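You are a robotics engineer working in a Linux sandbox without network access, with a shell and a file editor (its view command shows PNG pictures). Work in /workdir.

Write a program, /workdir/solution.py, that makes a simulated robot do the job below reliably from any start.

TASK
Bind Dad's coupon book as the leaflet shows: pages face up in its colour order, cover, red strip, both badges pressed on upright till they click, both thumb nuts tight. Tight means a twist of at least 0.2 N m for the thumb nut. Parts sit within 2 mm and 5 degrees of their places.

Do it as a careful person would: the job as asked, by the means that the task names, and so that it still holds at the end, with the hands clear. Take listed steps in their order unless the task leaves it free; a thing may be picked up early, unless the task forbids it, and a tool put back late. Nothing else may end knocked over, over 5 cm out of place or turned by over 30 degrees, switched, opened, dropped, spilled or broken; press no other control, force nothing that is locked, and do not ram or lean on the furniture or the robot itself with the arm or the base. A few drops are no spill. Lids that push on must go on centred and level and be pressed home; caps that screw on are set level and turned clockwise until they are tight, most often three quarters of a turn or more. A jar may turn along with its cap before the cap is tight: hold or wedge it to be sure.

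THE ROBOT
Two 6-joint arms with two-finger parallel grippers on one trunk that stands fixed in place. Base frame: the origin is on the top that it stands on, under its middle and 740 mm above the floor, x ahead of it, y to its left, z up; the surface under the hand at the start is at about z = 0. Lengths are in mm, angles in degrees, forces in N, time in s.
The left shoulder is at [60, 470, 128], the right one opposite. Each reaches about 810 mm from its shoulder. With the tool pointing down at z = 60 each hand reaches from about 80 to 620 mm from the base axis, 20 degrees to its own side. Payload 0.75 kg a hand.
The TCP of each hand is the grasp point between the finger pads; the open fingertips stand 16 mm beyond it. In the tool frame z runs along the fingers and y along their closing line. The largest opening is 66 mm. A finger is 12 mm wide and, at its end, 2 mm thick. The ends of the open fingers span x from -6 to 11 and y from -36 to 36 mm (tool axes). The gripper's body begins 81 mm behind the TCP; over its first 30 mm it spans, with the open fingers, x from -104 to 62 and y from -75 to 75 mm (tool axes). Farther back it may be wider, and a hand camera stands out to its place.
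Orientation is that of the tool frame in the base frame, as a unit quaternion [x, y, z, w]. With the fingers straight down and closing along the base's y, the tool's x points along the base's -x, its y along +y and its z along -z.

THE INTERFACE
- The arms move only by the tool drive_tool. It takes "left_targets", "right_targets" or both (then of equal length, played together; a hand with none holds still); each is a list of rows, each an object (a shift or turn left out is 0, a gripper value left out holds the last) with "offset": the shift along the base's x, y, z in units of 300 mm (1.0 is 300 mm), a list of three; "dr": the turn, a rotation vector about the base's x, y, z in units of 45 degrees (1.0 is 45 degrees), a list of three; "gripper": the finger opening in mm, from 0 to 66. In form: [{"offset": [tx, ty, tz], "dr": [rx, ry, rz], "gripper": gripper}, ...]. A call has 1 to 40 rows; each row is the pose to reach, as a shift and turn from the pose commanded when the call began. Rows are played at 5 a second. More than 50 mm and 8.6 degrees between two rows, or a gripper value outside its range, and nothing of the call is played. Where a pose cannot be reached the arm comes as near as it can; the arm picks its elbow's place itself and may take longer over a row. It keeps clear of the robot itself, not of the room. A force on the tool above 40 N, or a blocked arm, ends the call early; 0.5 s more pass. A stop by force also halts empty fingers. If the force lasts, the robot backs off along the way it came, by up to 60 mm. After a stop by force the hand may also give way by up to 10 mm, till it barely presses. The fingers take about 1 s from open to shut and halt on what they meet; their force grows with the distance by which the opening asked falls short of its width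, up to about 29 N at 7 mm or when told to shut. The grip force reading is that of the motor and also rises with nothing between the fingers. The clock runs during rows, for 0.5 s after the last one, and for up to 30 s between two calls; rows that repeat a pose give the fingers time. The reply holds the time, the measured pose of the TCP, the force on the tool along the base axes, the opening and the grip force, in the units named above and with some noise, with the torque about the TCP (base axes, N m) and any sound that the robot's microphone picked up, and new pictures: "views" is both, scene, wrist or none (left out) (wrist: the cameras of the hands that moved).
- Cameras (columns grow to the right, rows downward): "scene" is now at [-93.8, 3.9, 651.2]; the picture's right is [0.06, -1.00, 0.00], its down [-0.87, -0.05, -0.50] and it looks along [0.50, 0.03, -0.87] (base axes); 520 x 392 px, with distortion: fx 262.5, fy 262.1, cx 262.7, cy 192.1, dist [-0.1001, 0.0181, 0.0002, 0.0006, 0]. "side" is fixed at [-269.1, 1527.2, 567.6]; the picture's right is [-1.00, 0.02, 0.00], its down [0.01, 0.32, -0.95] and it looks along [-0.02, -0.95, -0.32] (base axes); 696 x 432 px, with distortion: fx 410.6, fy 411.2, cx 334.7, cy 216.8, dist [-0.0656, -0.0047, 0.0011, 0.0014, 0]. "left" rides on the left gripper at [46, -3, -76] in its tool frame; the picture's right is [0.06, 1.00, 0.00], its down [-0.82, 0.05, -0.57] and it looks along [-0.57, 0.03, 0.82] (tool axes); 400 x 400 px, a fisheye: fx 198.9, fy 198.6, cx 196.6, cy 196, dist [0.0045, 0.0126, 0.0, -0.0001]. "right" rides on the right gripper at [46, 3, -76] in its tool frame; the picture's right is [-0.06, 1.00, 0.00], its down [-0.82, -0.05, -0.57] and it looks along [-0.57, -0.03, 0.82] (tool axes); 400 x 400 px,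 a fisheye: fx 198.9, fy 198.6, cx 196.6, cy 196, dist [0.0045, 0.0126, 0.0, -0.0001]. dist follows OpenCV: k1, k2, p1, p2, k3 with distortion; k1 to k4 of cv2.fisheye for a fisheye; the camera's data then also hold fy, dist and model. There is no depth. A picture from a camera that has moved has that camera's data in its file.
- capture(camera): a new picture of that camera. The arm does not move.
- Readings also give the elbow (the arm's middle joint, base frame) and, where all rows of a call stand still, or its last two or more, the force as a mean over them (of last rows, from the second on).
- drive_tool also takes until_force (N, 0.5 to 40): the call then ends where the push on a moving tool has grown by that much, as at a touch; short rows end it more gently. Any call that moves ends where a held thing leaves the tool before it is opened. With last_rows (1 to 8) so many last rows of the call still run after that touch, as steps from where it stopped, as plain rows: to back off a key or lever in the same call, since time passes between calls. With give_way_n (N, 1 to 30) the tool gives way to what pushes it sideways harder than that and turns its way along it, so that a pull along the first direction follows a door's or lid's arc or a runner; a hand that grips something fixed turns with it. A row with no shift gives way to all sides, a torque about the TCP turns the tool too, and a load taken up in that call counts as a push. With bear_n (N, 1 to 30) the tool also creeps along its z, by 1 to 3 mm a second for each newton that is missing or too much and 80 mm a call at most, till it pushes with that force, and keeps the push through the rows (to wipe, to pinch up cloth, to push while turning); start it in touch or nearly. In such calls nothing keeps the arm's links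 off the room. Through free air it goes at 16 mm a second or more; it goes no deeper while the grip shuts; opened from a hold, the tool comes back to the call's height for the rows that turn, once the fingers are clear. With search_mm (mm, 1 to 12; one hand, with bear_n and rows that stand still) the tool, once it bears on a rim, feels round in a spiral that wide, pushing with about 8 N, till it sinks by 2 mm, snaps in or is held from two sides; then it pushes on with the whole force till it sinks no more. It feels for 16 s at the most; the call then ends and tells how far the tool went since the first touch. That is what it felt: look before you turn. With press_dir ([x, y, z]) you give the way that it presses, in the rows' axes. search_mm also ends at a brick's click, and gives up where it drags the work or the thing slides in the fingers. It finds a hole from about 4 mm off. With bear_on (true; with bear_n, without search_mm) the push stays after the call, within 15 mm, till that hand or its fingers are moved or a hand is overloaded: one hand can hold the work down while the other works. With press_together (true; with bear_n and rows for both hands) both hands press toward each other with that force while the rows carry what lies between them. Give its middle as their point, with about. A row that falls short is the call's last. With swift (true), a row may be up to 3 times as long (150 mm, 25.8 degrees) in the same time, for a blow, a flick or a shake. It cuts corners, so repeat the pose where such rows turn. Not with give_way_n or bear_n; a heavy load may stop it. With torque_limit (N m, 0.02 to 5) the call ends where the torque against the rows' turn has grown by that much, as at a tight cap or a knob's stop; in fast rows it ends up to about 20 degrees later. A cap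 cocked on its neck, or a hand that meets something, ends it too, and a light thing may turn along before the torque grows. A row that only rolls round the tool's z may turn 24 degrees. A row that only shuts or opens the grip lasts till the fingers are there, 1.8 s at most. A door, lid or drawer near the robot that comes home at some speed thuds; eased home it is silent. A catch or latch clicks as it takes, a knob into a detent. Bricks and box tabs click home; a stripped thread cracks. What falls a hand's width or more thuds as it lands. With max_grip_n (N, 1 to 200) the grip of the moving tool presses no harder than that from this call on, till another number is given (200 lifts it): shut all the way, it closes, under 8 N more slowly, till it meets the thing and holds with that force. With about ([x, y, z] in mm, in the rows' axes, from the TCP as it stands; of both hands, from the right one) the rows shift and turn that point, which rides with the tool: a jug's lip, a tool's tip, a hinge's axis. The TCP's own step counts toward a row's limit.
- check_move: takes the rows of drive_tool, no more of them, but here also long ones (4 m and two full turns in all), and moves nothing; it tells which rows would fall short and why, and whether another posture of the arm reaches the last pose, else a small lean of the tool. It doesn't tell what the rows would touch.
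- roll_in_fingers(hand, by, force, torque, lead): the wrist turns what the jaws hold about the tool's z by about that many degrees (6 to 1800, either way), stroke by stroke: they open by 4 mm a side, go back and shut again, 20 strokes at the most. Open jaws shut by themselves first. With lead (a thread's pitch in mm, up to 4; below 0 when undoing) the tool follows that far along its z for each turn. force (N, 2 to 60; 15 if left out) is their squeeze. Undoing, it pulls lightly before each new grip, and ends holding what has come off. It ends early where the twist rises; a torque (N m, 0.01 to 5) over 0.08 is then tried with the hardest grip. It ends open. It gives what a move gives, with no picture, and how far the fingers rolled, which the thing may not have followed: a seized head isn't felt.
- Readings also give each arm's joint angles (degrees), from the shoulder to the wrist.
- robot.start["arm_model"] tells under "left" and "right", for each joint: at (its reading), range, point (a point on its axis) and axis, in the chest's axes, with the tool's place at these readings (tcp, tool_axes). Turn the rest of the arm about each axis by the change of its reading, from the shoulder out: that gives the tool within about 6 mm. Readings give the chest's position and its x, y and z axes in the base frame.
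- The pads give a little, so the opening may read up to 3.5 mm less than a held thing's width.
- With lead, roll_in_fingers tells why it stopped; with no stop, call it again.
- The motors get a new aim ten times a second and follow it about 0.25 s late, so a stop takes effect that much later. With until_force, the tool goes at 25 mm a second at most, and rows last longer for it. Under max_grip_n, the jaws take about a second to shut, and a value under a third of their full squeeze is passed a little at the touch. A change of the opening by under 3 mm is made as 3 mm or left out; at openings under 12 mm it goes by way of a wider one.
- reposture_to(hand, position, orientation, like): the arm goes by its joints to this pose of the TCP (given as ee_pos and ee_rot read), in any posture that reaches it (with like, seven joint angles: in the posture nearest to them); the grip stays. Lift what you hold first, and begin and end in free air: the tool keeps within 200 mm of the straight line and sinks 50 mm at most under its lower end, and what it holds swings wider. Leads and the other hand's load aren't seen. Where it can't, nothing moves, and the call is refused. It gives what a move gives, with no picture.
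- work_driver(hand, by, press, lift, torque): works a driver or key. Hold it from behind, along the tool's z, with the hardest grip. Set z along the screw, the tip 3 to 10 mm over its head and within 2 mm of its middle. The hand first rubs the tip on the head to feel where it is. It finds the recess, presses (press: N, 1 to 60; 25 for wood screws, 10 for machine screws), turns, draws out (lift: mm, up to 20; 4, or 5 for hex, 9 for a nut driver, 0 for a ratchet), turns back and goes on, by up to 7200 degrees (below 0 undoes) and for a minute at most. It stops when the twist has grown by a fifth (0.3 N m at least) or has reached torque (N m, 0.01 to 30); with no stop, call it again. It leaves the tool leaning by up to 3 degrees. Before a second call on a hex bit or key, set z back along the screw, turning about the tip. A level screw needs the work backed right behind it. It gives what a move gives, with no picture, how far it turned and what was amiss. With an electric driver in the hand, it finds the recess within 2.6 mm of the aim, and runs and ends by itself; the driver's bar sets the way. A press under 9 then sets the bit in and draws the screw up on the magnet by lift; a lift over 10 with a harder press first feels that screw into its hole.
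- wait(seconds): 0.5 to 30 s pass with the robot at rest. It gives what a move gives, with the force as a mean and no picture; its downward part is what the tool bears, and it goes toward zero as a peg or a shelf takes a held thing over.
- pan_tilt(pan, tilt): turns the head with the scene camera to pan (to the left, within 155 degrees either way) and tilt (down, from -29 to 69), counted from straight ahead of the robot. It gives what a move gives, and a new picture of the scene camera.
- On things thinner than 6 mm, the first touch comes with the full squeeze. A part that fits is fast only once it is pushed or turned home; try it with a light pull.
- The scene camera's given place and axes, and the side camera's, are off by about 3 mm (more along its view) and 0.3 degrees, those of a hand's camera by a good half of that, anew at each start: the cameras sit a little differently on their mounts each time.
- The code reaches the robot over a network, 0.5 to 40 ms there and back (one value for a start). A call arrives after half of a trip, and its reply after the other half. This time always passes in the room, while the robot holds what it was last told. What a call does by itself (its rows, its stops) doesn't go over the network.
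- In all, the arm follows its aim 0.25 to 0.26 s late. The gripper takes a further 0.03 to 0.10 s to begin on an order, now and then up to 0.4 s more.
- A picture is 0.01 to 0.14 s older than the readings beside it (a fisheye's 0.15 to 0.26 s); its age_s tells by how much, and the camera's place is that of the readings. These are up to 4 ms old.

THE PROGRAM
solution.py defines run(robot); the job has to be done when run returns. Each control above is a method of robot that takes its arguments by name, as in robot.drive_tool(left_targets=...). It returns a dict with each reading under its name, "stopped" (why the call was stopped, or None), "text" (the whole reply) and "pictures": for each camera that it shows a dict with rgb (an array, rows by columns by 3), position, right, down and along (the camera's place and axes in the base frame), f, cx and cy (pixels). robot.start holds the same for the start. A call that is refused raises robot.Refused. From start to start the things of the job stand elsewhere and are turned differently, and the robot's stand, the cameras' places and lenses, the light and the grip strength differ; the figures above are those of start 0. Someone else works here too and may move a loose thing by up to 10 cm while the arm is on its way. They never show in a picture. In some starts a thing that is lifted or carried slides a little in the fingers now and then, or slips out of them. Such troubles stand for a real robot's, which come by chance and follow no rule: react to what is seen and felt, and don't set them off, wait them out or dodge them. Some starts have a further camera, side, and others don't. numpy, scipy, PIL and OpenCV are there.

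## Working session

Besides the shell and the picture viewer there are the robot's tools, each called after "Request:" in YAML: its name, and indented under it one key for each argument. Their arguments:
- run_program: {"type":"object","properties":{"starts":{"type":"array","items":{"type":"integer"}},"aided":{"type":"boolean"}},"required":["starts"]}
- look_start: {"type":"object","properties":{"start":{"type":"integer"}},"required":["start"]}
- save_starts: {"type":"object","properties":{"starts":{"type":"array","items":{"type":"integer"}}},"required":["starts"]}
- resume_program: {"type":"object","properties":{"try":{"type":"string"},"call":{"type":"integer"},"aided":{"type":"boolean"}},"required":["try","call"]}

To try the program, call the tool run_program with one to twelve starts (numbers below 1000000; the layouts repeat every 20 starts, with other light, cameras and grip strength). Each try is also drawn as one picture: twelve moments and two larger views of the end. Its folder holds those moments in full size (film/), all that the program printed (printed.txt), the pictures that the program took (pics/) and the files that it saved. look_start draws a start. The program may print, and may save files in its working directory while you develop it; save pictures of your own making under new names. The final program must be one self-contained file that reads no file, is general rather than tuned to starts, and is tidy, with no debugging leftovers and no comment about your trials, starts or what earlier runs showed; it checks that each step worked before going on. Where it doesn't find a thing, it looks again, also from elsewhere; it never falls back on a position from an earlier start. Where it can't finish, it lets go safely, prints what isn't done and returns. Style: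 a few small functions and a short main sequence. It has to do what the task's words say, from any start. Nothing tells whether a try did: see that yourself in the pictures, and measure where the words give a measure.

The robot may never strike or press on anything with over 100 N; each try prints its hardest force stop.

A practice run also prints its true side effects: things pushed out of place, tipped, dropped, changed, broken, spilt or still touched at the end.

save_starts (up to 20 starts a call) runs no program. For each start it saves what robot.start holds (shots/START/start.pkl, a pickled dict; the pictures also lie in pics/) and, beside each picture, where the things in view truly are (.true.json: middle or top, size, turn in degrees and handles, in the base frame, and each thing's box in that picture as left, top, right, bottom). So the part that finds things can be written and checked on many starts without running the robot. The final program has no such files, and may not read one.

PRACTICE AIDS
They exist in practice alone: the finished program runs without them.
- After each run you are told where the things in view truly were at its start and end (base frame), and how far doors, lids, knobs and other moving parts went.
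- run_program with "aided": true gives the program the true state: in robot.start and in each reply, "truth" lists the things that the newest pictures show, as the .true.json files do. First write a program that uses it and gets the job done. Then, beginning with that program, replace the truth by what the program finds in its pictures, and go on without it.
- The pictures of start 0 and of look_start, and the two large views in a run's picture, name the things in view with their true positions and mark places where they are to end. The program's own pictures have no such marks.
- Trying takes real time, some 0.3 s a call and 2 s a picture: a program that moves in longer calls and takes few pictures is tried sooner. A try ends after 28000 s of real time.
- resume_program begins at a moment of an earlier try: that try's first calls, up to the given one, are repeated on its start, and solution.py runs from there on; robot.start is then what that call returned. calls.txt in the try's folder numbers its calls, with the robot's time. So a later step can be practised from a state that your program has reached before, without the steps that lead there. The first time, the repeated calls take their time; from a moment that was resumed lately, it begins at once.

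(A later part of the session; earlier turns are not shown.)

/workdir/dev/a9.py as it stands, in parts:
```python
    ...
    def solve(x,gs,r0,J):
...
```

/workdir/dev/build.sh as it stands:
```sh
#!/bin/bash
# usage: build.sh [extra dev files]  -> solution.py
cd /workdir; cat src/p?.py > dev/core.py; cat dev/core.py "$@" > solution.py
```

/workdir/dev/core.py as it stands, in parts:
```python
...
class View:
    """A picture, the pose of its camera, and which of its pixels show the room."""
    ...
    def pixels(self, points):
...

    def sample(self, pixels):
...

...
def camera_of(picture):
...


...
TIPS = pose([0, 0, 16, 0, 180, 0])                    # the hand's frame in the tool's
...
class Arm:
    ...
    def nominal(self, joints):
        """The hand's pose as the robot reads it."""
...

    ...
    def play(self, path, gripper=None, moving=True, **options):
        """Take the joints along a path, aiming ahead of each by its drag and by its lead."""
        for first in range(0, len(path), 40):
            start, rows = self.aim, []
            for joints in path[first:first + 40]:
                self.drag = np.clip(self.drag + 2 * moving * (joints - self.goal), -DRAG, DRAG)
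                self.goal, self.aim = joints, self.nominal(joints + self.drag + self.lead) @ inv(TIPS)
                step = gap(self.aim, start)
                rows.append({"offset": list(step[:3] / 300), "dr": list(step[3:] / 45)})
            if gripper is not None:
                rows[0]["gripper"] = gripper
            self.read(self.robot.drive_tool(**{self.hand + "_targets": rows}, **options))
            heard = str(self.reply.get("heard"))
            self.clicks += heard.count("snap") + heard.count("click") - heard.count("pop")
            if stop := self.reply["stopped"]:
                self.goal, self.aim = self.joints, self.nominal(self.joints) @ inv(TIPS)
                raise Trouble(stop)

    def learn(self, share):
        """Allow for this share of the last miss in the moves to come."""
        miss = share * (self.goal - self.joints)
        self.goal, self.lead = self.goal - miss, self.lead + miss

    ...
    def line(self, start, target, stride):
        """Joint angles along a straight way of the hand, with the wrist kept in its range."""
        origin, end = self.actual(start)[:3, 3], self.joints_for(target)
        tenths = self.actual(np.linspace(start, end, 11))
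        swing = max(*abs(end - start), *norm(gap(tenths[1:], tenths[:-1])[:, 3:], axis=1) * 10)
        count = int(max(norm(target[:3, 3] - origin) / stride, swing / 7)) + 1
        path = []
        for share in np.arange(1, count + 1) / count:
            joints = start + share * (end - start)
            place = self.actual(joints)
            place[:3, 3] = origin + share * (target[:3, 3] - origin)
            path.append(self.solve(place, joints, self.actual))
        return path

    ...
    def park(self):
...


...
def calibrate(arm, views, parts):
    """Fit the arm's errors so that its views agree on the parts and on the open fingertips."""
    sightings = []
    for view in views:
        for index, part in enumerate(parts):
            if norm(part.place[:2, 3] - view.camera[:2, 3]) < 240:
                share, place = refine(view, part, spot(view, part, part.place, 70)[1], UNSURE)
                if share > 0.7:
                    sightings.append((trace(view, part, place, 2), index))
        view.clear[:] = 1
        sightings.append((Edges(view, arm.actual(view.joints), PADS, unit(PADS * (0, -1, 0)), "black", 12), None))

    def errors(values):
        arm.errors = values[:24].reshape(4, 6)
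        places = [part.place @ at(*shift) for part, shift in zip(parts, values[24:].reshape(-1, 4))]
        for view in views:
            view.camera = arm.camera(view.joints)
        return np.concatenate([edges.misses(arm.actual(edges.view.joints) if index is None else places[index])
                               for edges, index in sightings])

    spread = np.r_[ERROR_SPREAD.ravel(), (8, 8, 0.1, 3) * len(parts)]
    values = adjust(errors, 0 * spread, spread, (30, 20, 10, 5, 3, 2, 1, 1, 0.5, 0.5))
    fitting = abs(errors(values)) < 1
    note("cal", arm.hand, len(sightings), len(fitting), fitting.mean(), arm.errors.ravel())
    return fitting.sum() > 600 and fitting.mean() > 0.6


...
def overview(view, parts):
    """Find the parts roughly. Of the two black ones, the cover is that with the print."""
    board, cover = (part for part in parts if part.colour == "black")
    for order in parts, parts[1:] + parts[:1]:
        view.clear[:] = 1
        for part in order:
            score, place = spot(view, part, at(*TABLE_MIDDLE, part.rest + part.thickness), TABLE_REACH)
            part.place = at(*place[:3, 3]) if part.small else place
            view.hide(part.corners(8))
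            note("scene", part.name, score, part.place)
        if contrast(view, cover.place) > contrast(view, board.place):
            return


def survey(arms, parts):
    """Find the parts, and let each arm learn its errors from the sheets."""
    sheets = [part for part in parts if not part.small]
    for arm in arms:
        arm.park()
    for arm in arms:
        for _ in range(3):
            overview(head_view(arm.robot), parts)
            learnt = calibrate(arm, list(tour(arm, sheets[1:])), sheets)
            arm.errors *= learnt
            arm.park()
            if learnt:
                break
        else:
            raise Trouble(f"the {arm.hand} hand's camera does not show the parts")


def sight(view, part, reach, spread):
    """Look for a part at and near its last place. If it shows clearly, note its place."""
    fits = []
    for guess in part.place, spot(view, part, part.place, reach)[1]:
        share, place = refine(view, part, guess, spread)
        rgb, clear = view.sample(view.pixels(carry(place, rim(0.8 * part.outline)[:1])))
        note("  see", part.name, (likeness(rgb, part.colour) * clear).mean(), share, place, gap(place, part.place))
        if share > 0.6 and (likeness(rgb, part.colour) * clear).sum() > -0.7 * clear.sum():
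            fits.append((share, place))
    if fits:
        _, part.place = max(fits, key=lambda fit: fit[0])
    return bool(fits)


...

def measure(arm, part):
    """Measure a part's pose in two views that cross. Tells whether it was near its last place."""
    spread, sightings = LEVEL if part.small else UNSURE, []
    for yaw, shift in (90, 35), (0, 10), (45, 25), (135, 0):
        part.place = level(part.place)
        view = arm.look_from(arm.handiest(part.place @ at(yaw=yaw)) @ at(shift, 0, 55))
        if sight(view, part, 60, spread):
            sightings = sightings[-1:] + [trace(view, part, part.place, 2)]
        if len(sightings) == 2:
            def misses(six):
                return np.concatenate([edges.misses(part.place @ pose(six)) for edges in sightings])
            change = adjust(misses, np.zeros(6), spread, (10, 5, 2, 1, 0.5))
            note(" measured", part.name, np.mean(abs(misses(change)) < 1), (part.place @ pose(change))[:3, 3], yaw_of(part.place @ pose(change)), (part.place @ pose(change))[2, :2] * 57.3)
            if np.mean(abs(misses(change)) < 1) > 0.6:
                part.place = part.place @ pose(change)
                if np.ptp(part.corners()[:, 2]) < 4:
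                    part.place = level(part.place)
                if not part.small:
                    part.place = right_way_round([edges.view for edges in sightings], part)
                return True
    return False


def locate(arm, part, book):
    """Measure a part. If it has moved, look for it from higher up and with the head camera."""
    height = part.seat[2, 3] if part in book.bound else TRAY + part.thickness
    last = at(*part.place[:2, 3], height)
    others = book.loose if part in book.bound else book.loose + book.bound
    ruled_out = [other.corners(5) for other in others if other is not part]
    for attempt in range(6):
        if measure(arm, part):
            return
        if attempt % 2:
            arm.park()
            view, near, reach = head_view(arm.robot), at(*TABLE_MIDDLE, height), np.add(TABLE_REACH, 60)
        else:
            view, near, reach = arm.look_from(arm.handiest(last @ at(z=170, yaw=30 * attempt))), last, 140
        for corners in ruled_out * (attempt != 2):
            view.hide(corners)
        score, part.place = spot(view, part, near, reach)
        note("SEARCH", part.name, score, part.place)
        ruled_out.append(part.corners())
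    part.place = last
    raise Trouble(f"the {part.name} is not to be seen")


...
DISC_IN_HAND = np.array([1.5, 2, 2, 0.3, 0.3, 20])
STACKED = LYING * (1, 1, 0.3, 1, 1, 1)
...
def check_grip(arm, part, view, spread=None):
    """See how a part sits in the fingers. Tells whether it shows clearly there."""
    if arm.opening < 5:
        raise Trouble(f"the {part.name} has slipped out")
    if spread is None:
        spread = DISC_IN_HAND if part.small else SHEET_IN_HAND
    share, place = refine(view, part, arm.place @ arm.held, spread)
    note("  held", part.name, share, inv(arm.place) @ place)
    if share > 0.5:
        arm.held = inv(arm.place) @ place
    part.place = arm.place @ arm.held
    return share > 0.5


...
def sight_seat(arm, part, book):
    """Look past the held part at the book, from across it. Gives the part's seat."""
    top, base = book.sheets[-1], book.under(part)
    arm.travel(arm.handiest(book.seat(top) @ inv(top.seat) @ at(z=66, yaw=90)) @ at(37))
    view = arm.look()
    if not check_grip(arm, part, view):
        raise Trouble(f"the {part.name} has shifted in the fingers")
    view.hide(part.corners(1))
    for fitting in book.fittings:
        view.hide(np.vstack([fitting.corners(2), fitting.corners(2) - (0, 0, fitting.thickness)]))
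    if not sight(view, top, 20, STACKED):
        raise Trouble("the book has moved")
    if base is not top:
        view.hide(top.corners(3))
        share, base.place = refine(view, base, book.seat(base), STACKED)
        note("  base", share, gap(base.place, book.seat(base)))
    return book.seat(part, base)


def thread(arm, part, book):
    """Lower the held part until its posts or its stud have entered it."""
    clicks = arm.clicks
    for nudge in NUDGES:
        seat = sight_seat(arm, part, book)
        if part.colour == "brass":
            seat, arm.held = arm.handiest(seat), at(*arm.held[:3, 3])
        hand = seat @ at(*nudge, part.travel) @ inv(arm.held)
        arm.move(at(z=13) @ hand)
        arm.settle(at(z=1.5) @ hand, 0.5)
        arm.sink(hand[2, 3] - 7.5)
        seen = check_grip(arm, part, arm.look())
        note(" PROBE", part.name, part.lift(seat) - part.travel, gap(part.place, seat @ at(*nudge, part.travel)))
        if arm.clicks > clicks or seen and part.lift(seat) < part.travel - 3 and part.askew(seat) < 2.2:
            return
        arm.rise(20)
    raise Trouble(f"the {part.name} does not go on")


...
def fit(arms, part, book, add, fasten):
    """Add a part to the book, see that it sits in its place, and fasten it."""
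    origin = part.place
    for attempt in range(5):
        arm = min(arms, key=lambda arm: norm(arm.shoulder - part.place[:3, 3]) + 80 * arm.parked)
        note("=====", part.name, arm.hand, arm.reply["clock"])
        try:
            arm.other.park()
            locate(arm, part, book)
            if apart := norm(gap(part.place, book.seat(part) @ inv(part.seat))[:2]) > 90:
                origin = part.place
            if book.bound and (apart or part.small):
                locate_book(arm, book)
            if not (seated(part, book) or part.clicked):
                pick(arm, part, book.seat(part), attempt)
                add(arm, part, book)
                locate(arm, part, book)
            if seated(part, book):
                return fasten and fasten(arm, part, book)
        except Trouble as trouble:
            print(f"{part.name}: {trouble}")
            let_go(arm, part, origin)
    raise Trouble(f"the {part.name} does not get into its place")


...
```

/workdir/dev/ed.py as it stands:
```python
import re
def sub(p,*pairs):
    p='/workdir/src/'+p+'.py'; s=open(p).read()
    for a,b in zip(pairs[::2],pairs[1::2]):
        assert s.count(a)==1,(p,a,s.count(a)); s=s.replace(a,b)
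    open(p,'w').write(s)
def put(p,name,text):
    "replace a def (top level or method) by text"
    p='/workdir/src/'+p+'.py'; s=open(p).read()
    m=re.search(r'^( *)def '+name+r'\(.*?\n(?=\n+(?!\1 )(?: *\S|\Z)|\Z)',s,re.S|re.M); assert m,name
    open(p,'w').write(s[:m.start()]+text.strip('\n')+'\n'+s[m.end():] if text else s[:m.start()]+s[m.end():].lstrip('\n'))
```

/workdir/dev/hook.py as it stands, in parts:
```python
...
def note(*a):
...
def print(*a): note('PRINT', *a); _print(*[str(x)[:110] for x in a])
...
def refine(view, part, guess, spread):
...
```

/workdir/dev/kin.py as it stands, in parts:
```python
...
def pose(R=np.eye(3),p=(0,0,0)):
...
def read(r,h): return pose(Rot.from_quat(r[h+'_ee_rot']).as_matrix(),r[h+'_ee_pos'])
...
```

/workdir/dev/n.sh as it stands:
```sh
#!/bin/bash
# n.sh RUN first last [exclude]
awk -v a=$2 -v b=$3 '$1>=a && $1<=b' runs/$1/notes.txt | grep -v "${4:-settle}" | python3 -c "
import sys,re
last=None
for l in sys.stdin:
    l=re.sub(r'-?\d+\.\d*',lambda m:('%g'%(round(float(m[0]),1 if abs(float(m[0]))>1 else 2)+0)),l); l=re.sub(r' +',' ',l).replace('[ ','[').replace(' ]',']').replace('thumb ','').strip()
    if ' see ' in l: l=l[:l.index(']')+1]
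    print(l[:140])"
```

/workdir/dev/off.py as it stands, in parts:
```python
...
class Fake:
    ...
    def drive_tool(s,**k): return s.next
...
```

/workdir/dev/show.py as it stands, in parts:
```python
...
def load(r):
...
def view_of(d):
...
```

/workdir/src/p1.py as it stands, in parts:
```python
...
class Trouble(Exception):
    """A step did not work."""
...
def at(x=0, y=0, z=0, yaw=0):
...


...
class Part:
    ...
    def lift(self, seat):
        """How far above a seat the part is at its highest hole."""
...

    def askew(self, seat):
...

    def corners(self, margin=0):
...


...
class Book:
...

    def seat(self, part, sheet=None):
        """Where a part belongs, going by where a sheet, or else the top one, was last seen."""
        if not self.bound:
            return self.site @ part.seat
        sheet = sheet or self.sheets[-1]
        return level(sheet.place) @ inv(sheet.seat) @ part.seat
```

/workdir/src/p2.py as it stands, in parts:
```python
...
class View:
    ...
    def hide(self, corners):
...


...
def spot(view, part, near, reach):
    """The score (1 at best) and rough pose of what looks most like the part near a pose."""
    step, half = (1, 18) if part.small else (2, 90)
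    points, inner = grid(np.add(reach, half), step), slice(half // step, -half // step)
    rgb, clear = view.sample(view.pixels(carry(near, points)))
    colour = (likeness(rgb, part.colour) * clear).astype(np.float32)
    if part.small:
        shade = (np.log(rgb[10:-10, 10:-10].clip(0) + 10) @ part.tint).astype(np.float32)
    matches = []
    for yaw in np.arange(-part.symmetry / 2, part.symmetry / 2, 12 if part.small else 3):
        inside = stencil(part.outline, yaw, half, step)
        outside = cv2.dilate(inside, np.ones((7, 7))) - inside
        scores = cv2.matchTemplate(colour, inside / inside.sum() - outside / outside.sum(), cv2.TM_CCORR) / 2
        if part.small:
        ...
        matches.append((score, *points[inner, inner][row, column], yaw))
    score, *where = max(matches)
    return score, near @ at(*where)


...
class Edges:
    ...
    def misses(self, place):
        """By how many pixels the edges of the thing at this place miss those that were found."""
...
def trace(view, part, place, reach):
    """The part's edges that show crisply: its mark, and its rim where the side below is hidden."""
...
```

View /workdir/v/a.png

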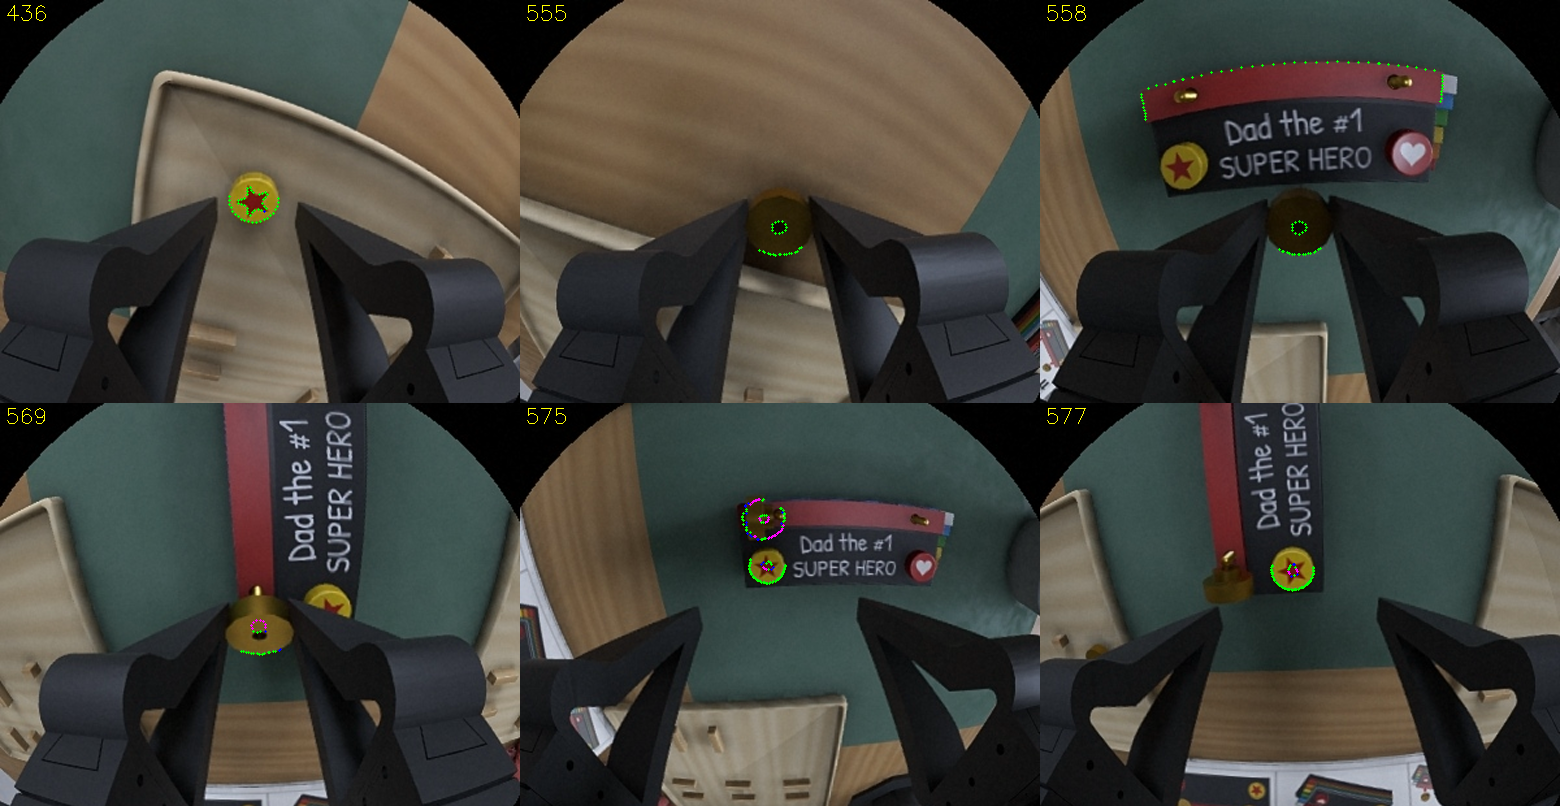

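```bash
cd /workdir && python3 - <<'EOF'
import glob,re,numpy as np,collections
vec=lambda l:np.array(l[l.index('[')+1:l.index(']')].split(),float)
D=collections.defaultdict(list);P=collections.defaultdict(list)
for f in sorted(glob.glob('runs/03[01]_start*/notes.txt')):
    N=open(f).read().split('\n')
    for i,l in enumerate(N):
        m=re.match(r'(\d+)\s+held (.*?) (\d\.\d+|\d) \[',l)
        k=lambda n:'nut' if 'nut' in n else n if 'badge' in n else 'sheet'
        if m: D[k(m[2])].append((float(m[3]),int(f[14:16]),int(m[1])))
        m=re.match(r'(\d+)\s+PROBE (.*?) (-?\d+\.\d+) \[',l)
        if m: P[k(m[2])].append((float(m[3]),round(float(np.hypot(*vec(l)[:2])),1),int(f[14:16])))
for k,v in D.items(): v.sort(); print(k,len(v),v[:7])
for k,v in P.items():
    v.sort(); print(k,len(v),np.histogram([x[0] for x in v],np.arange(-9,4))[0], 'lat',np.percentile([x[1] for x in v if x[0]<-3],[50,90,100]),[x for x in v if -6<x[0]<-1.5 and k in('nut',)])
print([x for x in P['sheet'] if -5.5<x[0]<-2])
EOF
dev/n.sh 031_start69 443 462 "settle\|see\|sink\|facing" | head -5; echo; grep "measured\|PRINT\|SEARCH" runs/031_start62/notes.txt | sed 's/  */ /g' | awk '/strip|page|cover|board|PRINT|SEARCH/' | cut -c1-52 | awk '!/\[ ?(3|4|25|26)/' | tr '\n' ';'; echo; echo; awk '/===== star/{p=1} /===== heart/{p=0} p' runs/031_start77/notes.txt | grep "held\|PROBE\|SEATED\|base\|STOP\|gripped" | cut -c1-90 | sed 's/  */ /g'; grep -B4 -A1 STOPPED runs/031_start60/notes.txt | cut -c1-120
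```

```text
sheet 520 [(0.9, 76, 48), (0.9, 76, 190), (0.91, 43, 48), (0.91, 47, 112), (0.91, 64, 121), (0.91, 66, 48), (0.91, 79, 237)]
star badge 90 [(0.8, 52, 419), (0.8, 52, 422), (0.8, 52, 445), (0.8, 52, 448), (0.8, 52, 461), (0.81, 77, 404), (0.82, 55, 537)]
heart badge 80 [(0.83, 70, 421), (0.87, 47, 418), (0.87, 58, 424), (0.87, 69, 524), (0.87, 70, 429), (0.87, 74, 415), (0.9, 41, 414)]
nut 162 [(0.57, 47, 469), (0.6, 69, 569), (0.63, 47, 466), (0.63, 47, 476), (0.83, 58, 479), (0.83, 58, 800), (0.83, 61, 437)]
sheet 247 [18 73 67 17  2  0  0  6 30 18  1  0] lat [0.6  1.19 2.3 ] []
star badge 28 [ 0  0  0  1 16  7  0  2  2  0  0  0] lat [1.7 2.1 2.5] []
heart badge 28 [ 0  0  0  0 14 12  0  1  1  0  0  0] lat [1.9  2.65 3.5 ] []
nut 57 [ 4 20 13  9  0  1  1  5  3  1  0  0] lat [0.5  1.24 3.4 ] [(-5.95, 0.7, 76), (-5.79, 1.7, 46), (-5.77, 0.3, 61), (-5.77, 0.7, 48), (-5.75, 0.6, 64), (-5.68, 0.9, 43), (-5.57, 0.7, 74), (-5.52, 0.7, 62), (-3.03, 3.4, 69), (-2.36, 0.9, 52)]
[(-5.29, 0.5, 53), (-4.89, 0.3, 46), (-4.11, 0.7, 76)]
443 ===== star badge left 962.5
453 SEARCH star badge 0.66 [326.8 235.8 15 0 0 12]
457 measured star badge 1 [327.1 236.4 13.8] 7.1 [-0.03 0]
461 measured strip 0.99 [235.5 -19.7 33.9] 178.8 [-0.73 0.28]
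461 SEATED? star badge [37 225.3 -24 0 0 98.3]

38 measured back board 0.87 [274.11 4.15 7.67] 42.14;57 measured back board 0.97 [228.9 5.07 7.88] -179.9;65 measured back board 0.97 [229.17 5.19 7.93] -179.;91 measured red page 0.96 [234.31 4.52 10.97] 179.91;99 measured red page 0.95 [234.45 4.77 11.13] 179.94;117 PRINT orange page: stopped in row 7 (left hand):;127 measured orange page 0.57 [230.56 -16.24 31.94] ;129 SEARCH orange page 0.36 [246.59 -20.43 9. 0. 0. ;135 measured orange page 0.51 [238.82 -19.57 24.2 ] ;137 measured orange page 0.51 [239.75 -19.97 22.52] ;149 SEARCH orange page 0.76 [236.59 -26.43 9. 0. 0. ;155 measured orange page 0.69 [231.41 -18.58 33.87] ;188 measured orange page 0.96 [237.78 -21.64 13.65] ;197 measured orange page 0.96 [235.63 -21.9 14.23] -;225 measured yellow page 0.97 [236.36 -22.18 17.23] ;234 measured yellow page 0.97 [238.9 -21.94 16.76] -;275 measured green page 0.96 [239.43 -22.8 19.54] -1;284 measured green page 0.96 [236.85 -23.11 19.95] -;311 measured blue page 0.97 [237.87 -23.27 23.03] -1;320 measured blue page 0.97 [240.46 -23.17 22.64] -1;351 measured white page 0.97 [240.72 -23.83 25.54] -;360 measured white page 0.97 [238.37 -24.01 26.21] -;387 measured cover 0.99 [238.36 -24.03 32.65] -178.3;399 measured cover 0.92 [238.84 -25.2 28.13] -178.57;407 measured cover 0.97 [238.78 -25.15 28.02] -178.6;436 measured strip 1.0 [238.76 -44.82 33.58] -178.39;445 measured strip 1.0 [241.6 -44.81 32.67] -178.87 ;484 measured strip 1.0 [237.15 -45.13 33.87] -178.59;487 PRINT heart badge: the heart badge has moved;505 measured strip 1.0 [237.12 -44.89 33.37] -178.59;1171 PRINT The book is bound.;

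392 SEATED? star badge [-65.7 223.4 -23.44 0. 0. 83.09]
400 gripped star badge 20.6 [ -1.37 -1.78 6.39 0.32 0.51 -14.45]
401 held star badge 1.0 [ -0.8 0.12 6.43 0.32 0.52 -14.15]
404 held star badge 0.81 [ -2.72 0.04 4.77 0.26 0.56 -26.62]
404 base 1.0 [-0.14 0.43 -0.06 0.02 0. 0.48]
409 held star badge 0.89 [ -2.63 -0.02 4.53 0.26 0.58 -27.03]
409 PROBE star badge -0.89 [ 0.91 -1.46 -0.89 -0.97 0.15 -0.58]
412 held star badge 0.83 [ -2.58 0.01 4.5 0.26 0.58 -26.79]
412 base 1.0 [-0.13 0.19 0.02 -0.01 -0. -0.25]
428 held star badge 0.89 [ -2.42 -0.01 4.16 0.26 0.59 -26.7 ]
428 PROBE star badge -0.96 [ 1.71 -0.1 -0.96 -0.3 -0.12 -0.05]
430 STOPPED stopped in row 7 (left hand): the held thing left the tool; the commanded pose
430 PRINT star badge: stopped in row 7 (left hand): the held thing left the tool; the comm
440 SEATED? star badge [-42.66 -34.32 5.24 0. 0. -21.68]
449 gripped star badge 20.6 [ -1.04 -0.63 5.94 -0.13 0.19 -74.51]
450 held star badge 1.0 [ 0.18 0.1 6.04 -0.14 0.19 -75.33]
453 held star badge 1.0 [ 0.06 0.14 6.21 -0.14 0.2 -75.28]
453 base 1.0 [ 0.68 0.53 0.18 0.03 -0.01 -0.12]
462 held star badge 1.0 [ 0.01 0.15 6.4 -0.15 0.2 -75.21]
462 PROBE star badge -4.7 [ 1.63 -0.21 -4.7 -0.5 -0.43 -0.07]
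471 SEATED? star badge [ 1.18 0.52 1.62 0. 0. -0.34]
740    sink 20.75 -1.25 3.1
741    sink 17.51 9.51 17.1
742    bear 11 [-2.3, 5.9, 12.2] [183.49  17.99  41.58]
742   steadied [  -1.02   -1.3     2.6    17.21  -53.23 -134.35] [ 82.29  11.05 123.48 -67.6   21.71 -84.85]
744 STOPPED stopped in row 3 (right hand): the held thing left the tool; the commanded pose is now the measured one
748 PRINT first thumb nut: stopped in row 3 (right hand): the held thing left the tool; the commanded pose is now the me
```

```bash
cd /workdir && cat > dev/yaws.py <<'EOF'
import sys,glob,re,numpy as np
# badge yaw against the line between the badges whenever both are measured, and as the holder sees it
for f in sorted(glob.glob(f'runs/{sys.argv[1]}*/notes.txt')):
    o=f[14:-10]; st=None
    for l in open(f):
        m=re.match(r'(\d+)\s+measured (star|heart) badge \S+ \[(.*?)\] (\S+)',l)
        if m:
            p=np.array(m[3].split(),float)
            if m[2]=='star': st=(int(m[1]),p,float(m[4]))
            elif st and int(m[1])-st[0]<8:
                a=np.degrees(np.arctan2(*(p-st[1])[1::-1]))+90
                o+=f' | {st[0]}: {(st[2]-a+36)%72-36:.1f} {(float(m[4])-a+180)%360-180:.1f}'
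        m=re.match(r'\d+\s+SEATED\? (star|heart) badge \[(.*?)\]',l)
        if m and abs(float(m[2].split()[1]))<7: o+=f' {m[1]} {m[2].split()[5]}'
    print(o)
EOF
python3 dev/yaws.py 031; dev/n.sh 031_start77 462 471 "see\|settle"; grep "steadied" runs/031_start77/notes.txt | cut -c1-42 | sed 's/  */ /g' | tr '\n' ';'
```

```text
60 star -0.02 | 387: 4.6 -48.0 heart -0.07 | 432: 0.5 1.6 | 756: 0.6 1.8 | 811: 0.7 1.8
61 star 0.67 | 381: 13.0 -39.8 heart 0.91 | 424: 1.1 0.2 | 744: 1.5 -0.1
62 star 0.17 | 475: 9.1 -44.3 heart 1.78 | 545: 0.8 1.9 | 862: 1.0 2.1
63 star 0.31 | 374: 13.6 -40.2 heart 0.59 | 421: 0.6 1.6 | 745: 0.3 -0.4
64 star -0.31 | 414: 11.8 -43.3 heart 1.15 | 470: 1.5 2.3 | 485: 1.4 2.5 | 823: 1.3 1.2
66 star -0.08 | 404: 9.9 -43.5 heart 0.51 | 452: 0.4 1.1 | 777: 0.3 1.0
69 star 1.72 | 494: 11.6 -42.1 heart 1.55 | 541: 0.0 1.4 | 585: 0.1 1.8 | 610: 0.1 1.5 | 625: -0.0 1.0 | 648: 0.0 0.8
70 star 0.46 | 399: 5.7 -48.2 heart -1.49 | 446: 1.3 -1.7 | 766: 0.9 -1.7 | 791: 1.4 -1.9
74 star 0.53 | 393: 13.6 -41.2 heart 0.86 | 438: 0.5 1.4 | 754: 0.2 1.9
76 star 0.22 | 389: 10.8 -42.1 heart -0.47 | 436: 0.4 0.5 | 759: 0.3 0.7
77 star -0.34 | 471: 13.7 -41.7 heart -0.67 | 528: -0.3 0.2 | 858: -0.4 -0.3
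79 star -0.93 | 485: 6.6 -43.2 heart 2.02 | 539: 0.3 1.8 | 863: -0.1 1.6
462 held star badge 1 [0.01 0.15 6.4 -0.15 0.2 -75.2]
462 PROBE star badge -4.7 [1.6 -0.21 -4.7 -0.5 -0.43 -0.07]
463 bear 17 [-1.5, 3.6, 15.4] [293.1 11.6 30.5]
464 TEXT heard: snap
464 bear 23 [0.6, -3.9, 22] [292.7 12.2 29.4]
465 ease [-3.2, 7.8, 6.5] [292.9 12.2 29.8]
467 PRESSED True
471 measured star badge 1 [291.9 12.3 39.5] -91 [-0.01 -0.01]
471 SEATED? star badge [1.2 0.52 1.6 0 0 -0.34]
471 CHECKPOINT 10
471 ===== heart badge right 847.1
583 steadied [ -2.61 -3.72 1.53 ;676 steadied [ -2.65 -3.23 1.73 ;768 steadied [ -0.93 -1.79 0.87 ;842 steadied [ -2.29 -1.29 2.57 ;909 steadied [ 3.53 2.4 2.17 17.1;1003 steadied [ 0.41 0.34 3.52 19.;1096 steadied [ 3.08 1.31 2.86 20.;1171 steadied [ 3.36 1.14 2.63 21.;
```

```bash
cd /workdir && python3 - <<'EOF'
import glob,re,numpy as np
for f in sorted(glob.glob('runs/031*/notes.txt')):
    o=f[14:-10]; nut=None; last=None
    for l in open(f):
        m=re.match(r'(\d+)\s+see (\w+) (thumb nut|badge) \S+ \S+ \[(.*?)\]',l)
        if m:
            v=np.array(m[4].split(),float)
            if m[3]=='badge': last=(m[2],v)
            else: nut=v
        if 'steadied' in l:
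            a=np.degrees(np.arctan2(*(last[1]-nut)[1::-1])); a0=np.degrees(np.arctan2(-32,99 if last[0]=='heart' else -99))
            o+=f' {last[0][0]}{(last[1][5]-(a-a0+90)+180)%360-180:.1f}({(a-a0)%360:.0f})'
    print(o)
EOF
awk '$1>=1000' runs/031_start77/notes.txt | grep "twisted\|bear" | sed 's/  */ /g; s/twisted \[.*\] 2[345]\.. //' | cut -c1-130 | tail -15
```

```text
60 h2.0(178) h1.7(178) h1.7(178) h2.9(177) h1.6(183) h2.9(183) s0.2(185) s-0.3(183) s-0.7(182) s-0.6(181)
61 h0.5(180) h0.3(179) h-0.7(179) h1.1(179) s1.8(178) s1.7(176) s2.3(176) s1.7(174)
62 h2.1(182) h1.3(183) h1.6(184) h1.7(185) s2.1(185) s2.7(182) s1.9(183) s2.6(181)
63 h3.5(178) h4.7(176) h5.2(175) h4.7(175) s0.2(177) s0.0(176) s0.0(175) s-0.3(173)
64 h-2.3(185) h-0.5(185) h-2.0(185) h-1.7(186) s4.8(178) s5.7(177) s4.9(173) s4.5(172)
66 h2.8(177) h2.9(177) h3.3(176) h3.3(176) s2.1(175) s1.9(174) s1.8(171) s2.0(169)
69
70 h-5.6(184) h-5.4(184) h-4.9(184) h-5.4(184) s5.1(176) s5.7(174) s5.5(173) s5.3(172)
74 h1.9(180) h1.6(181) h1.8(182) h2.2(183) s0.1(183) s0.9(181) s0.8(179) s1.4(175)
76 h-1.4(183) h-1.7(184) h-2.7(185) h-1.9(185) s1.9(180) s2.2(179) s2.8(179) s2.0(177)
77 h0.2(180) h-0.1(181) h1.0(182) h-1.4(183) s2.0(180) s1.5(177) s-0.0(176) s-0.2(174)
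79 h2.4(177) h3.0(176) h2.9(176) h2.9(175) s0.3(175) s0.4(174) s0.1(172) s0.0(171)
1003 bear 11 [-1.0, 4.7, 11.9] [296.97 10.09 40.8 ]
1013 [197.94 -17.33 45.44] [0.4, 1.5, -2.1] [308.3, 18.3, 59.4] [-1.6, 1.8, 9.2]
1025 [197.67 -16.81 45.13] [0.6, 5.0, 1.4] [308.1, 18.1, 59.3] [-0.6, 1.2, 8.7]
1037 [197.32 -17.57 44.5 ] [-2.9, -7.3, 0.8] [307.6, 17.7, 59.4] [-2.1, 1.3, 7.9]
1049 [196.97 -16.62 45.33] [2.5, 7.4, 2.2] [307.5, 17.6, 59.4] [-1.7, 2.5, 8.4]
1061 [196.9 -17.68 43.66] [-1.1, 0.8, -0.3] [307.2, 17.0, 59.4] [-2.6, 2.9, 9.0]
1073 [197.04 -16.08 44.41] [0.0, -1.9, 0.6] [307.6, 17.3, 59.3] [-2.0, 4.1, 8.9]
1096 bear 11 [-4.3, 8.1, 11.1] [300.04 10.42 40.93]
1106 [196.71 -14.46 41.02] [0.2, 4.7, -0.4] [311.1, 18.1, 59.4] [-5.4, 6.9, 9.3]
1118 [196.15 -14.02 41.06] [1.3, 0.8, -0.2] [310.5, 17.7, 59.1] [-6.5, 7.0, 8.9]
1130 [196.31 -14.48 40.03] [2.1, 7.6, 0.8] [310.5, 17.5, 59.1] [-5.3, 6.3, 8.8]
1142 [196.24 -14.9 39.72] [2.7, 10.7, 3.1] [310.6, 17.4, 59.1] [-4.7, 6.4, 8.3]
1150 [194.69 -15.25 41.65] [-0.2, 0.0, -3.3] [309.5, 16.1, 59.8] [-4.9, 4.9, 8.3]
1171 bear 11 [1.8, 2.7, 12.1] [299.94 7.48 40.81]
1176 [193.54 -14.64 43.39] [0.8, -0.1, -2.7] [311.0, 13.8, 59.6] [-0.4, 0.5, 8.6]
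```

```bash
cd /workdir && PYTHONPATH=$PYTHONPATH:dev python3 - <<'EOF'
from ed import *
sub('p1','''    def seat(self, part, sheet=None):''','''    def mask(self, view, wanted):
        """Keep the badges and nuts that are on from being taken for another part."""
        for part in self.fittings:
            if part is not wanted:
                view.hide(np.vstack([part.corners(2), part.corners(2) - (0, 0, part.thickness)]))

    def seat(self, part, sheet=None):''')
sub('p2','"""The score (1 at best) and rough pose of what looks most like the part near a pose."""','"""The rough pose of what looks most like the part within reach of a pose."""',
'''    score, *where = max(matches)
    return score, near @ at(*where)''','''    return near @ at(*max(matches)[1:])''')
sub('p4','spot(view, part, part.place, 70)[1]','spot(view, part, part.place, 70)','score, place = spot(','place = spot(','note("scene", part.name, score,','note("scene", part.name,',
'spot(view, part, part.place, reach)[1]','spot(view, part, part.place, reach)','score, part.place = spot','part.place = spot','note("SEARCH", part.name, score,','note("SEARCH", part.name,',
'def measure(arm, part):','def measure(arm, part, book):','if measure(arm, part):','if measure(arm, part, book):','''        if sight(view, part, 60, spread):''','''        book.mask(view, part)
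        if sight(view, part, 60, spread):''')
sub('p3','''            self.read(self.robot.drive_tool(**{self.hand + "_targets": rows}, **options))
            heard = str(self.reply.get("heard"))
            self.clicks += heard.count("snap") + heard.count("click") - heard.count("pop")
            if stop := self.reply["stopped"]:
                self.goal, self.aim = self.joints, self.nominal(self.joints) @ inv(TIPS)
                raise Trouble(stop)
''','''            try:
                self.read(self.robot.drive_tool(**{self.hand + "_targets": rows}, **options))
            except self.robot.Refused as refusal:
                self.goal, self.aim = self.joints, start
                raise Trouble(refusal) from refusal
            heard = str(self.reply.get("heard"))
            self.clicks += heard.count("snap") + heard.count("click") - heard.count("pop")
            if stop := self.reply["stopped"]:
                self.goal, self.aim = self.joints, self.nominal(self.joints) @ inv(TIPS)
                raise Trouble(stop.split(";")[0])
''','''            path.append(self.solve(place, joints, self.actual))
''','''            straight = self.solve(place, joints, self.actual)
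            path.append(joints if straight is None else straight)
''')
sub('p5','''    if share > 0.5:
        arm.held = inv(arm.place) @ place
    part.place = arm.place @ arm.held
    return share > 0.5''','''    if seen := share > 0.68:
        arm.held = inv(arm.place) @ place
    part.place = arm.place @ arm.held
    return seen''','''    for fitting in book.fittings:
        view.hide(np.vstack([fitting.corners(2), fitting.corners(2) - (0, 0, fitting.thickness)]))
''','''    book.mask(view, top)
''','''        share, base.place = refine(view, base, book.seat(base), STACKED)
        note("  base", share, gap''','''        _, base.place = refine(view, base, book.seat(base), STACKED)
        note("  base", _, gap''',
'''        if arm.clicks > clicks or seen and part.lift(seat) < part.travel - 3 and part.askew(seat) < 2.2:''',
'''        entered = seen and part.lift(seat) < max(part.travel - 4.5, 1)
        if arm.clicks > clicks or entered and part.askew(seat) < 2.2:''','for attempt in range(5):\n        arm = min','for attempt in range(6):\n        arm = min',
'''    for arm in arms:
        arm.park()''','''    for arm in arms:
        with suppress(Trouble):
            arm.park()''')
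EOF
dev/build.sh dev/hook.py; cat > dev/t35.py <<'EOF'
# held nuts: share of rim and bore points that fit
from show import *
import glob
for r in sorted(glob.glob('runs/031_start*')):
    try: S,L,M=load(r[5:])
    except Exception as e: print(r,e); continue
    o=r[14:]
    for m in M:
        if 'nut' in m[2] and m[4] is not None and np.array_equal(m[4],DISC_IN_HAND):
            e=trace(view_of(m[1]),PP[m[2]],m[5][1],2); ok=abs(e.misses(m[5][1]))<1; b=norm(e.points,axis=1)<5
            o+=f' {ok[~b].sum()}/{(~b).sum()}+{ok[b].sum()}'
    print(o)
EOF
PYTHONPATH=$PYTHONPATH:dev python3 dev/t35.py; ls shots | wc -l
```

```text
60 18/18+12 15/17+12 17/17+12 16/16+12
61 15/15+12 12/16+12 17/17+12 16/16+12
62 16/16+12 16/16+12 16/16+12 16/16+12
63 17/17+12 16/17+12 15/15+12 15/15+12
64 16/16+12 16/16+12 16/16+12 16/16+12
66 15/15+12 16/16+12 16/16+12 16/16+12 16/16+12 16/16+12
69 17/17+12 14/16+3
70 15/15+12 15/16+12 14/14+12 14/15+12
74 17/17+10 17/18+12 18/18+7 15/18+12
76 16/16+12 16/16+12 17/17+12 16/16+12
77 18/18+12 16/17+12 18/18+12 16/18+12 16/16+12 14/16+12
79 17/17+12 16/17+12 18/18+12 17/17+12 17/17+12 17/17+12
20
```

```bash
cd /workdir && dev/n.sh 030_start47 455 492 "settle\|strip\|badge"; python3 - <<'EOF'
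import pickle,cv2,numpy as np,json,glob,sys
sys.path.insert(0,'dev')
from core import *
ims=[]
for s in range(20):
    S=pickle.load(open(f'shots/{s}/start.pkl','rb')); p=S['pictures']['scene']
    T=json.load(open(glob.glob(f'shots/{s}/**/*scene*.true.json',recursive=True)[0])); T=T if isinstance(T,list) else T.get('things',T)
    t=[t for t in T if 'leaflet' in t['name']][0]; c=t['centre']
    v=View(p,camera_of(p),np.ones(p['rgb'].shape[:2],np.uint8))
    y,z=np.meshgrid(np.arange(200,-200,-1.1),np.arange(200,40,-1.1))
    ims.append(v.sample(v.pixels(np.stack([0*y+c[0],y+c[1],z],-1)))[0])
cv2.imwrite('v/b.png',np.vstack([np.hstack(ims[i:i+4]) for i in range(0,20,4)]).clip(0,255).astype(np.uint8)[:,:,::-1])
EOF
```

```text
455 sink 6.9 1.2 4.6
457 gripped first nut 24.7 [-0.69 0.7 13.6 -0.19 0.04 -20.7]
458 held first nut 0.97 [-0.7 -0.06 13.3 -0.2 0.06 -19.4]
461 held first nut 0.97 [-0.22 -0.18 12.5 -0.21 0.08 -18.3]
464 sink 9.3 0.27 3.9
465 sink 6.3 6.5 11.4
466 held first nut 0.63 [-0.39 0.08 12.3 0 0.01 0.43]
466 PROBE first nut -1.4 [2.1 0.92 -1.4 0.48 -0.68 0.2]
469 held first nut 0.57 [-0.5 -0.2 12.1 0 0.01 -0.33]
474 sink 10.5 1.5 4.6
476 held first nut 0.63 [-0.48 -0.11 12.3 0.01 0 -0.55]
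476 PROBE first nut -6.6 [0.18 0.5 -6.6 -0.04 0.13 -0.43]
476 sink 6.6 2.3 5.5
477 sink 3.4 5.7 11.8
478 sink 2.4 8.1 12.1
479 ease [-4.3, -6.2, 4.3] [287.6 -36.1 38.5]
483 see first nut 1 0.99 [288.4 -36.4 55.2 0.01 0 -179.7]
483 see first nut 1 0.99 [288.4 -36.4 55.2 -0.01 0 179.9]
485 see first nut 1 0.89 [288.5 -35.9 52.2 0 0 -179.6]
485 see first nut 1 0.88 [288.6 -35.8 52 0 0 179.7]
485 measured first nut 0.93 [288.5 -36 51] -176.7 [-0.01 -0.01]
485 SEATED? first nut [2.5 2.3 2.4 0 0 3.1]
487 see first nut 1 0.89 [289.2 -35.5 51.5 0.02 0.01 -175.4]
487 see first nut 1 0.87 [289.1 -35.6 51.6 0.02 0.02 -179.1]
490 sink 15.9 0.46 4
491 sink 1.9 0.42 4.2Traceback (most recent call last):
  File "<stdin>", line 8, in <module>
IndexError: list index out of range
```

View /workdir/v/b.png

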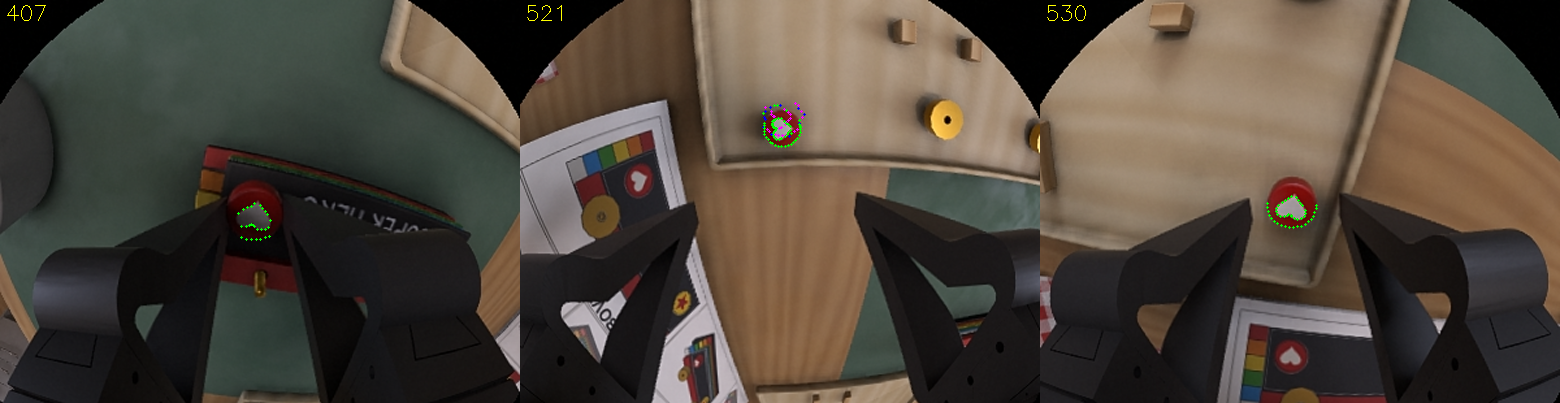

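```bash
cd /workdir && sed -i 's/share > 0.68/share > 0.72/' src/p5.py && python3 - <<'EOF'
import glob,re,numpy as np,collections
np.set_printoptions(precision=1,suppress=True,linewidth=200)
vec=lambda l:np.array(l[l.index('[')+1:l.index(']')].split(),float)
for w in 'first','second':
    good=[];bad=[]
    for f in sorted(glob.glob('runs/03[01]_start*/notes.txt')):
        k=0
        for l in open(f):
            if 'settle' in l: st=vec(l)
            if f'gripped {w}' in l: op=float(l.split()[5])
            m=re.match(rf'(\d+)\s+PROBE {w} thumb nut (-?\d+\.\d+) \[',l)
            if m:
                if float(m[2])<-4.5: good.append([*vec(l)[:2],op,k])
                else: bad.append((f[14:16],k,op,vec(l)[:3],st[:2]))
                k+=1
    g=np.array(good); print(w,g.mean(0),g.std(0),(g[:,2]>24).mean()); [print('  ',*b) for b in bad]
EOF
python3 - <<'EOF'
import pickle,cv2,numpy as np,glob,sys
sys.path.insert(0,'dev')
from core import *
ims=[]
for f in sorted(glob.glob('shots/*/start.pkl')):
    p=pickle.load(open(f,'rb'))['pictures']['scene']
    ims.append(cv2.resize(p['rgb'][:110,160:400],None,fx=1.6,fy=1.6,interpolation=cv2.INTER_CUBIC))
cv2.imwrite('v/c.png',np.vstack([np.hstack(ims[i:i+4]) for i in range(0,20,4)])[:,:,::-1])
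EOF
```

```text
first [ 0.4  0.  23.9  0.1] [0.5 0.4 0.8 0.3] 0.5217391304347826
   47 0 24.7 [ 2.1  0.9 -1.4] [ 0.1 -0.4]
   50 0 23.1 [ 0.7  1.  -0.2] [ 0.1 -0.3]
   69 0 24.8 [ 3.3  0.6 -3. ] [-0.8 -0.1]
   77 0 24.8 [ 0.6  0.7 -0.3] [-0.1 -0.3]
second [-0.3 -0.  23.7  0.3] [0.5 0.4 0.6 0.6] 0.34782608695652173
   47 0 24.3 [ 0.4  0.2 -1.1] [-0.   0.4]
   47 1 24.3 [ 0.7 -0.2 -1.1] [-0.5  0.5]
   51 0 23.2 [ 1.1  0.6 -1.5] [ 0.  -0.1]
   51 1 23.2 [ 0.4  0.5 -1.4] [0.2 0.1]
   52 0 23.2 [ 0.7  0.6 -2.4] [-0.4 -0. ]
   66 0 23.8 [0.5 1.2 0.7] [-0.5  0. ]
   79 0 24.6 [ 1.8  1.8 -0.4] [-0.  -0.4]
```

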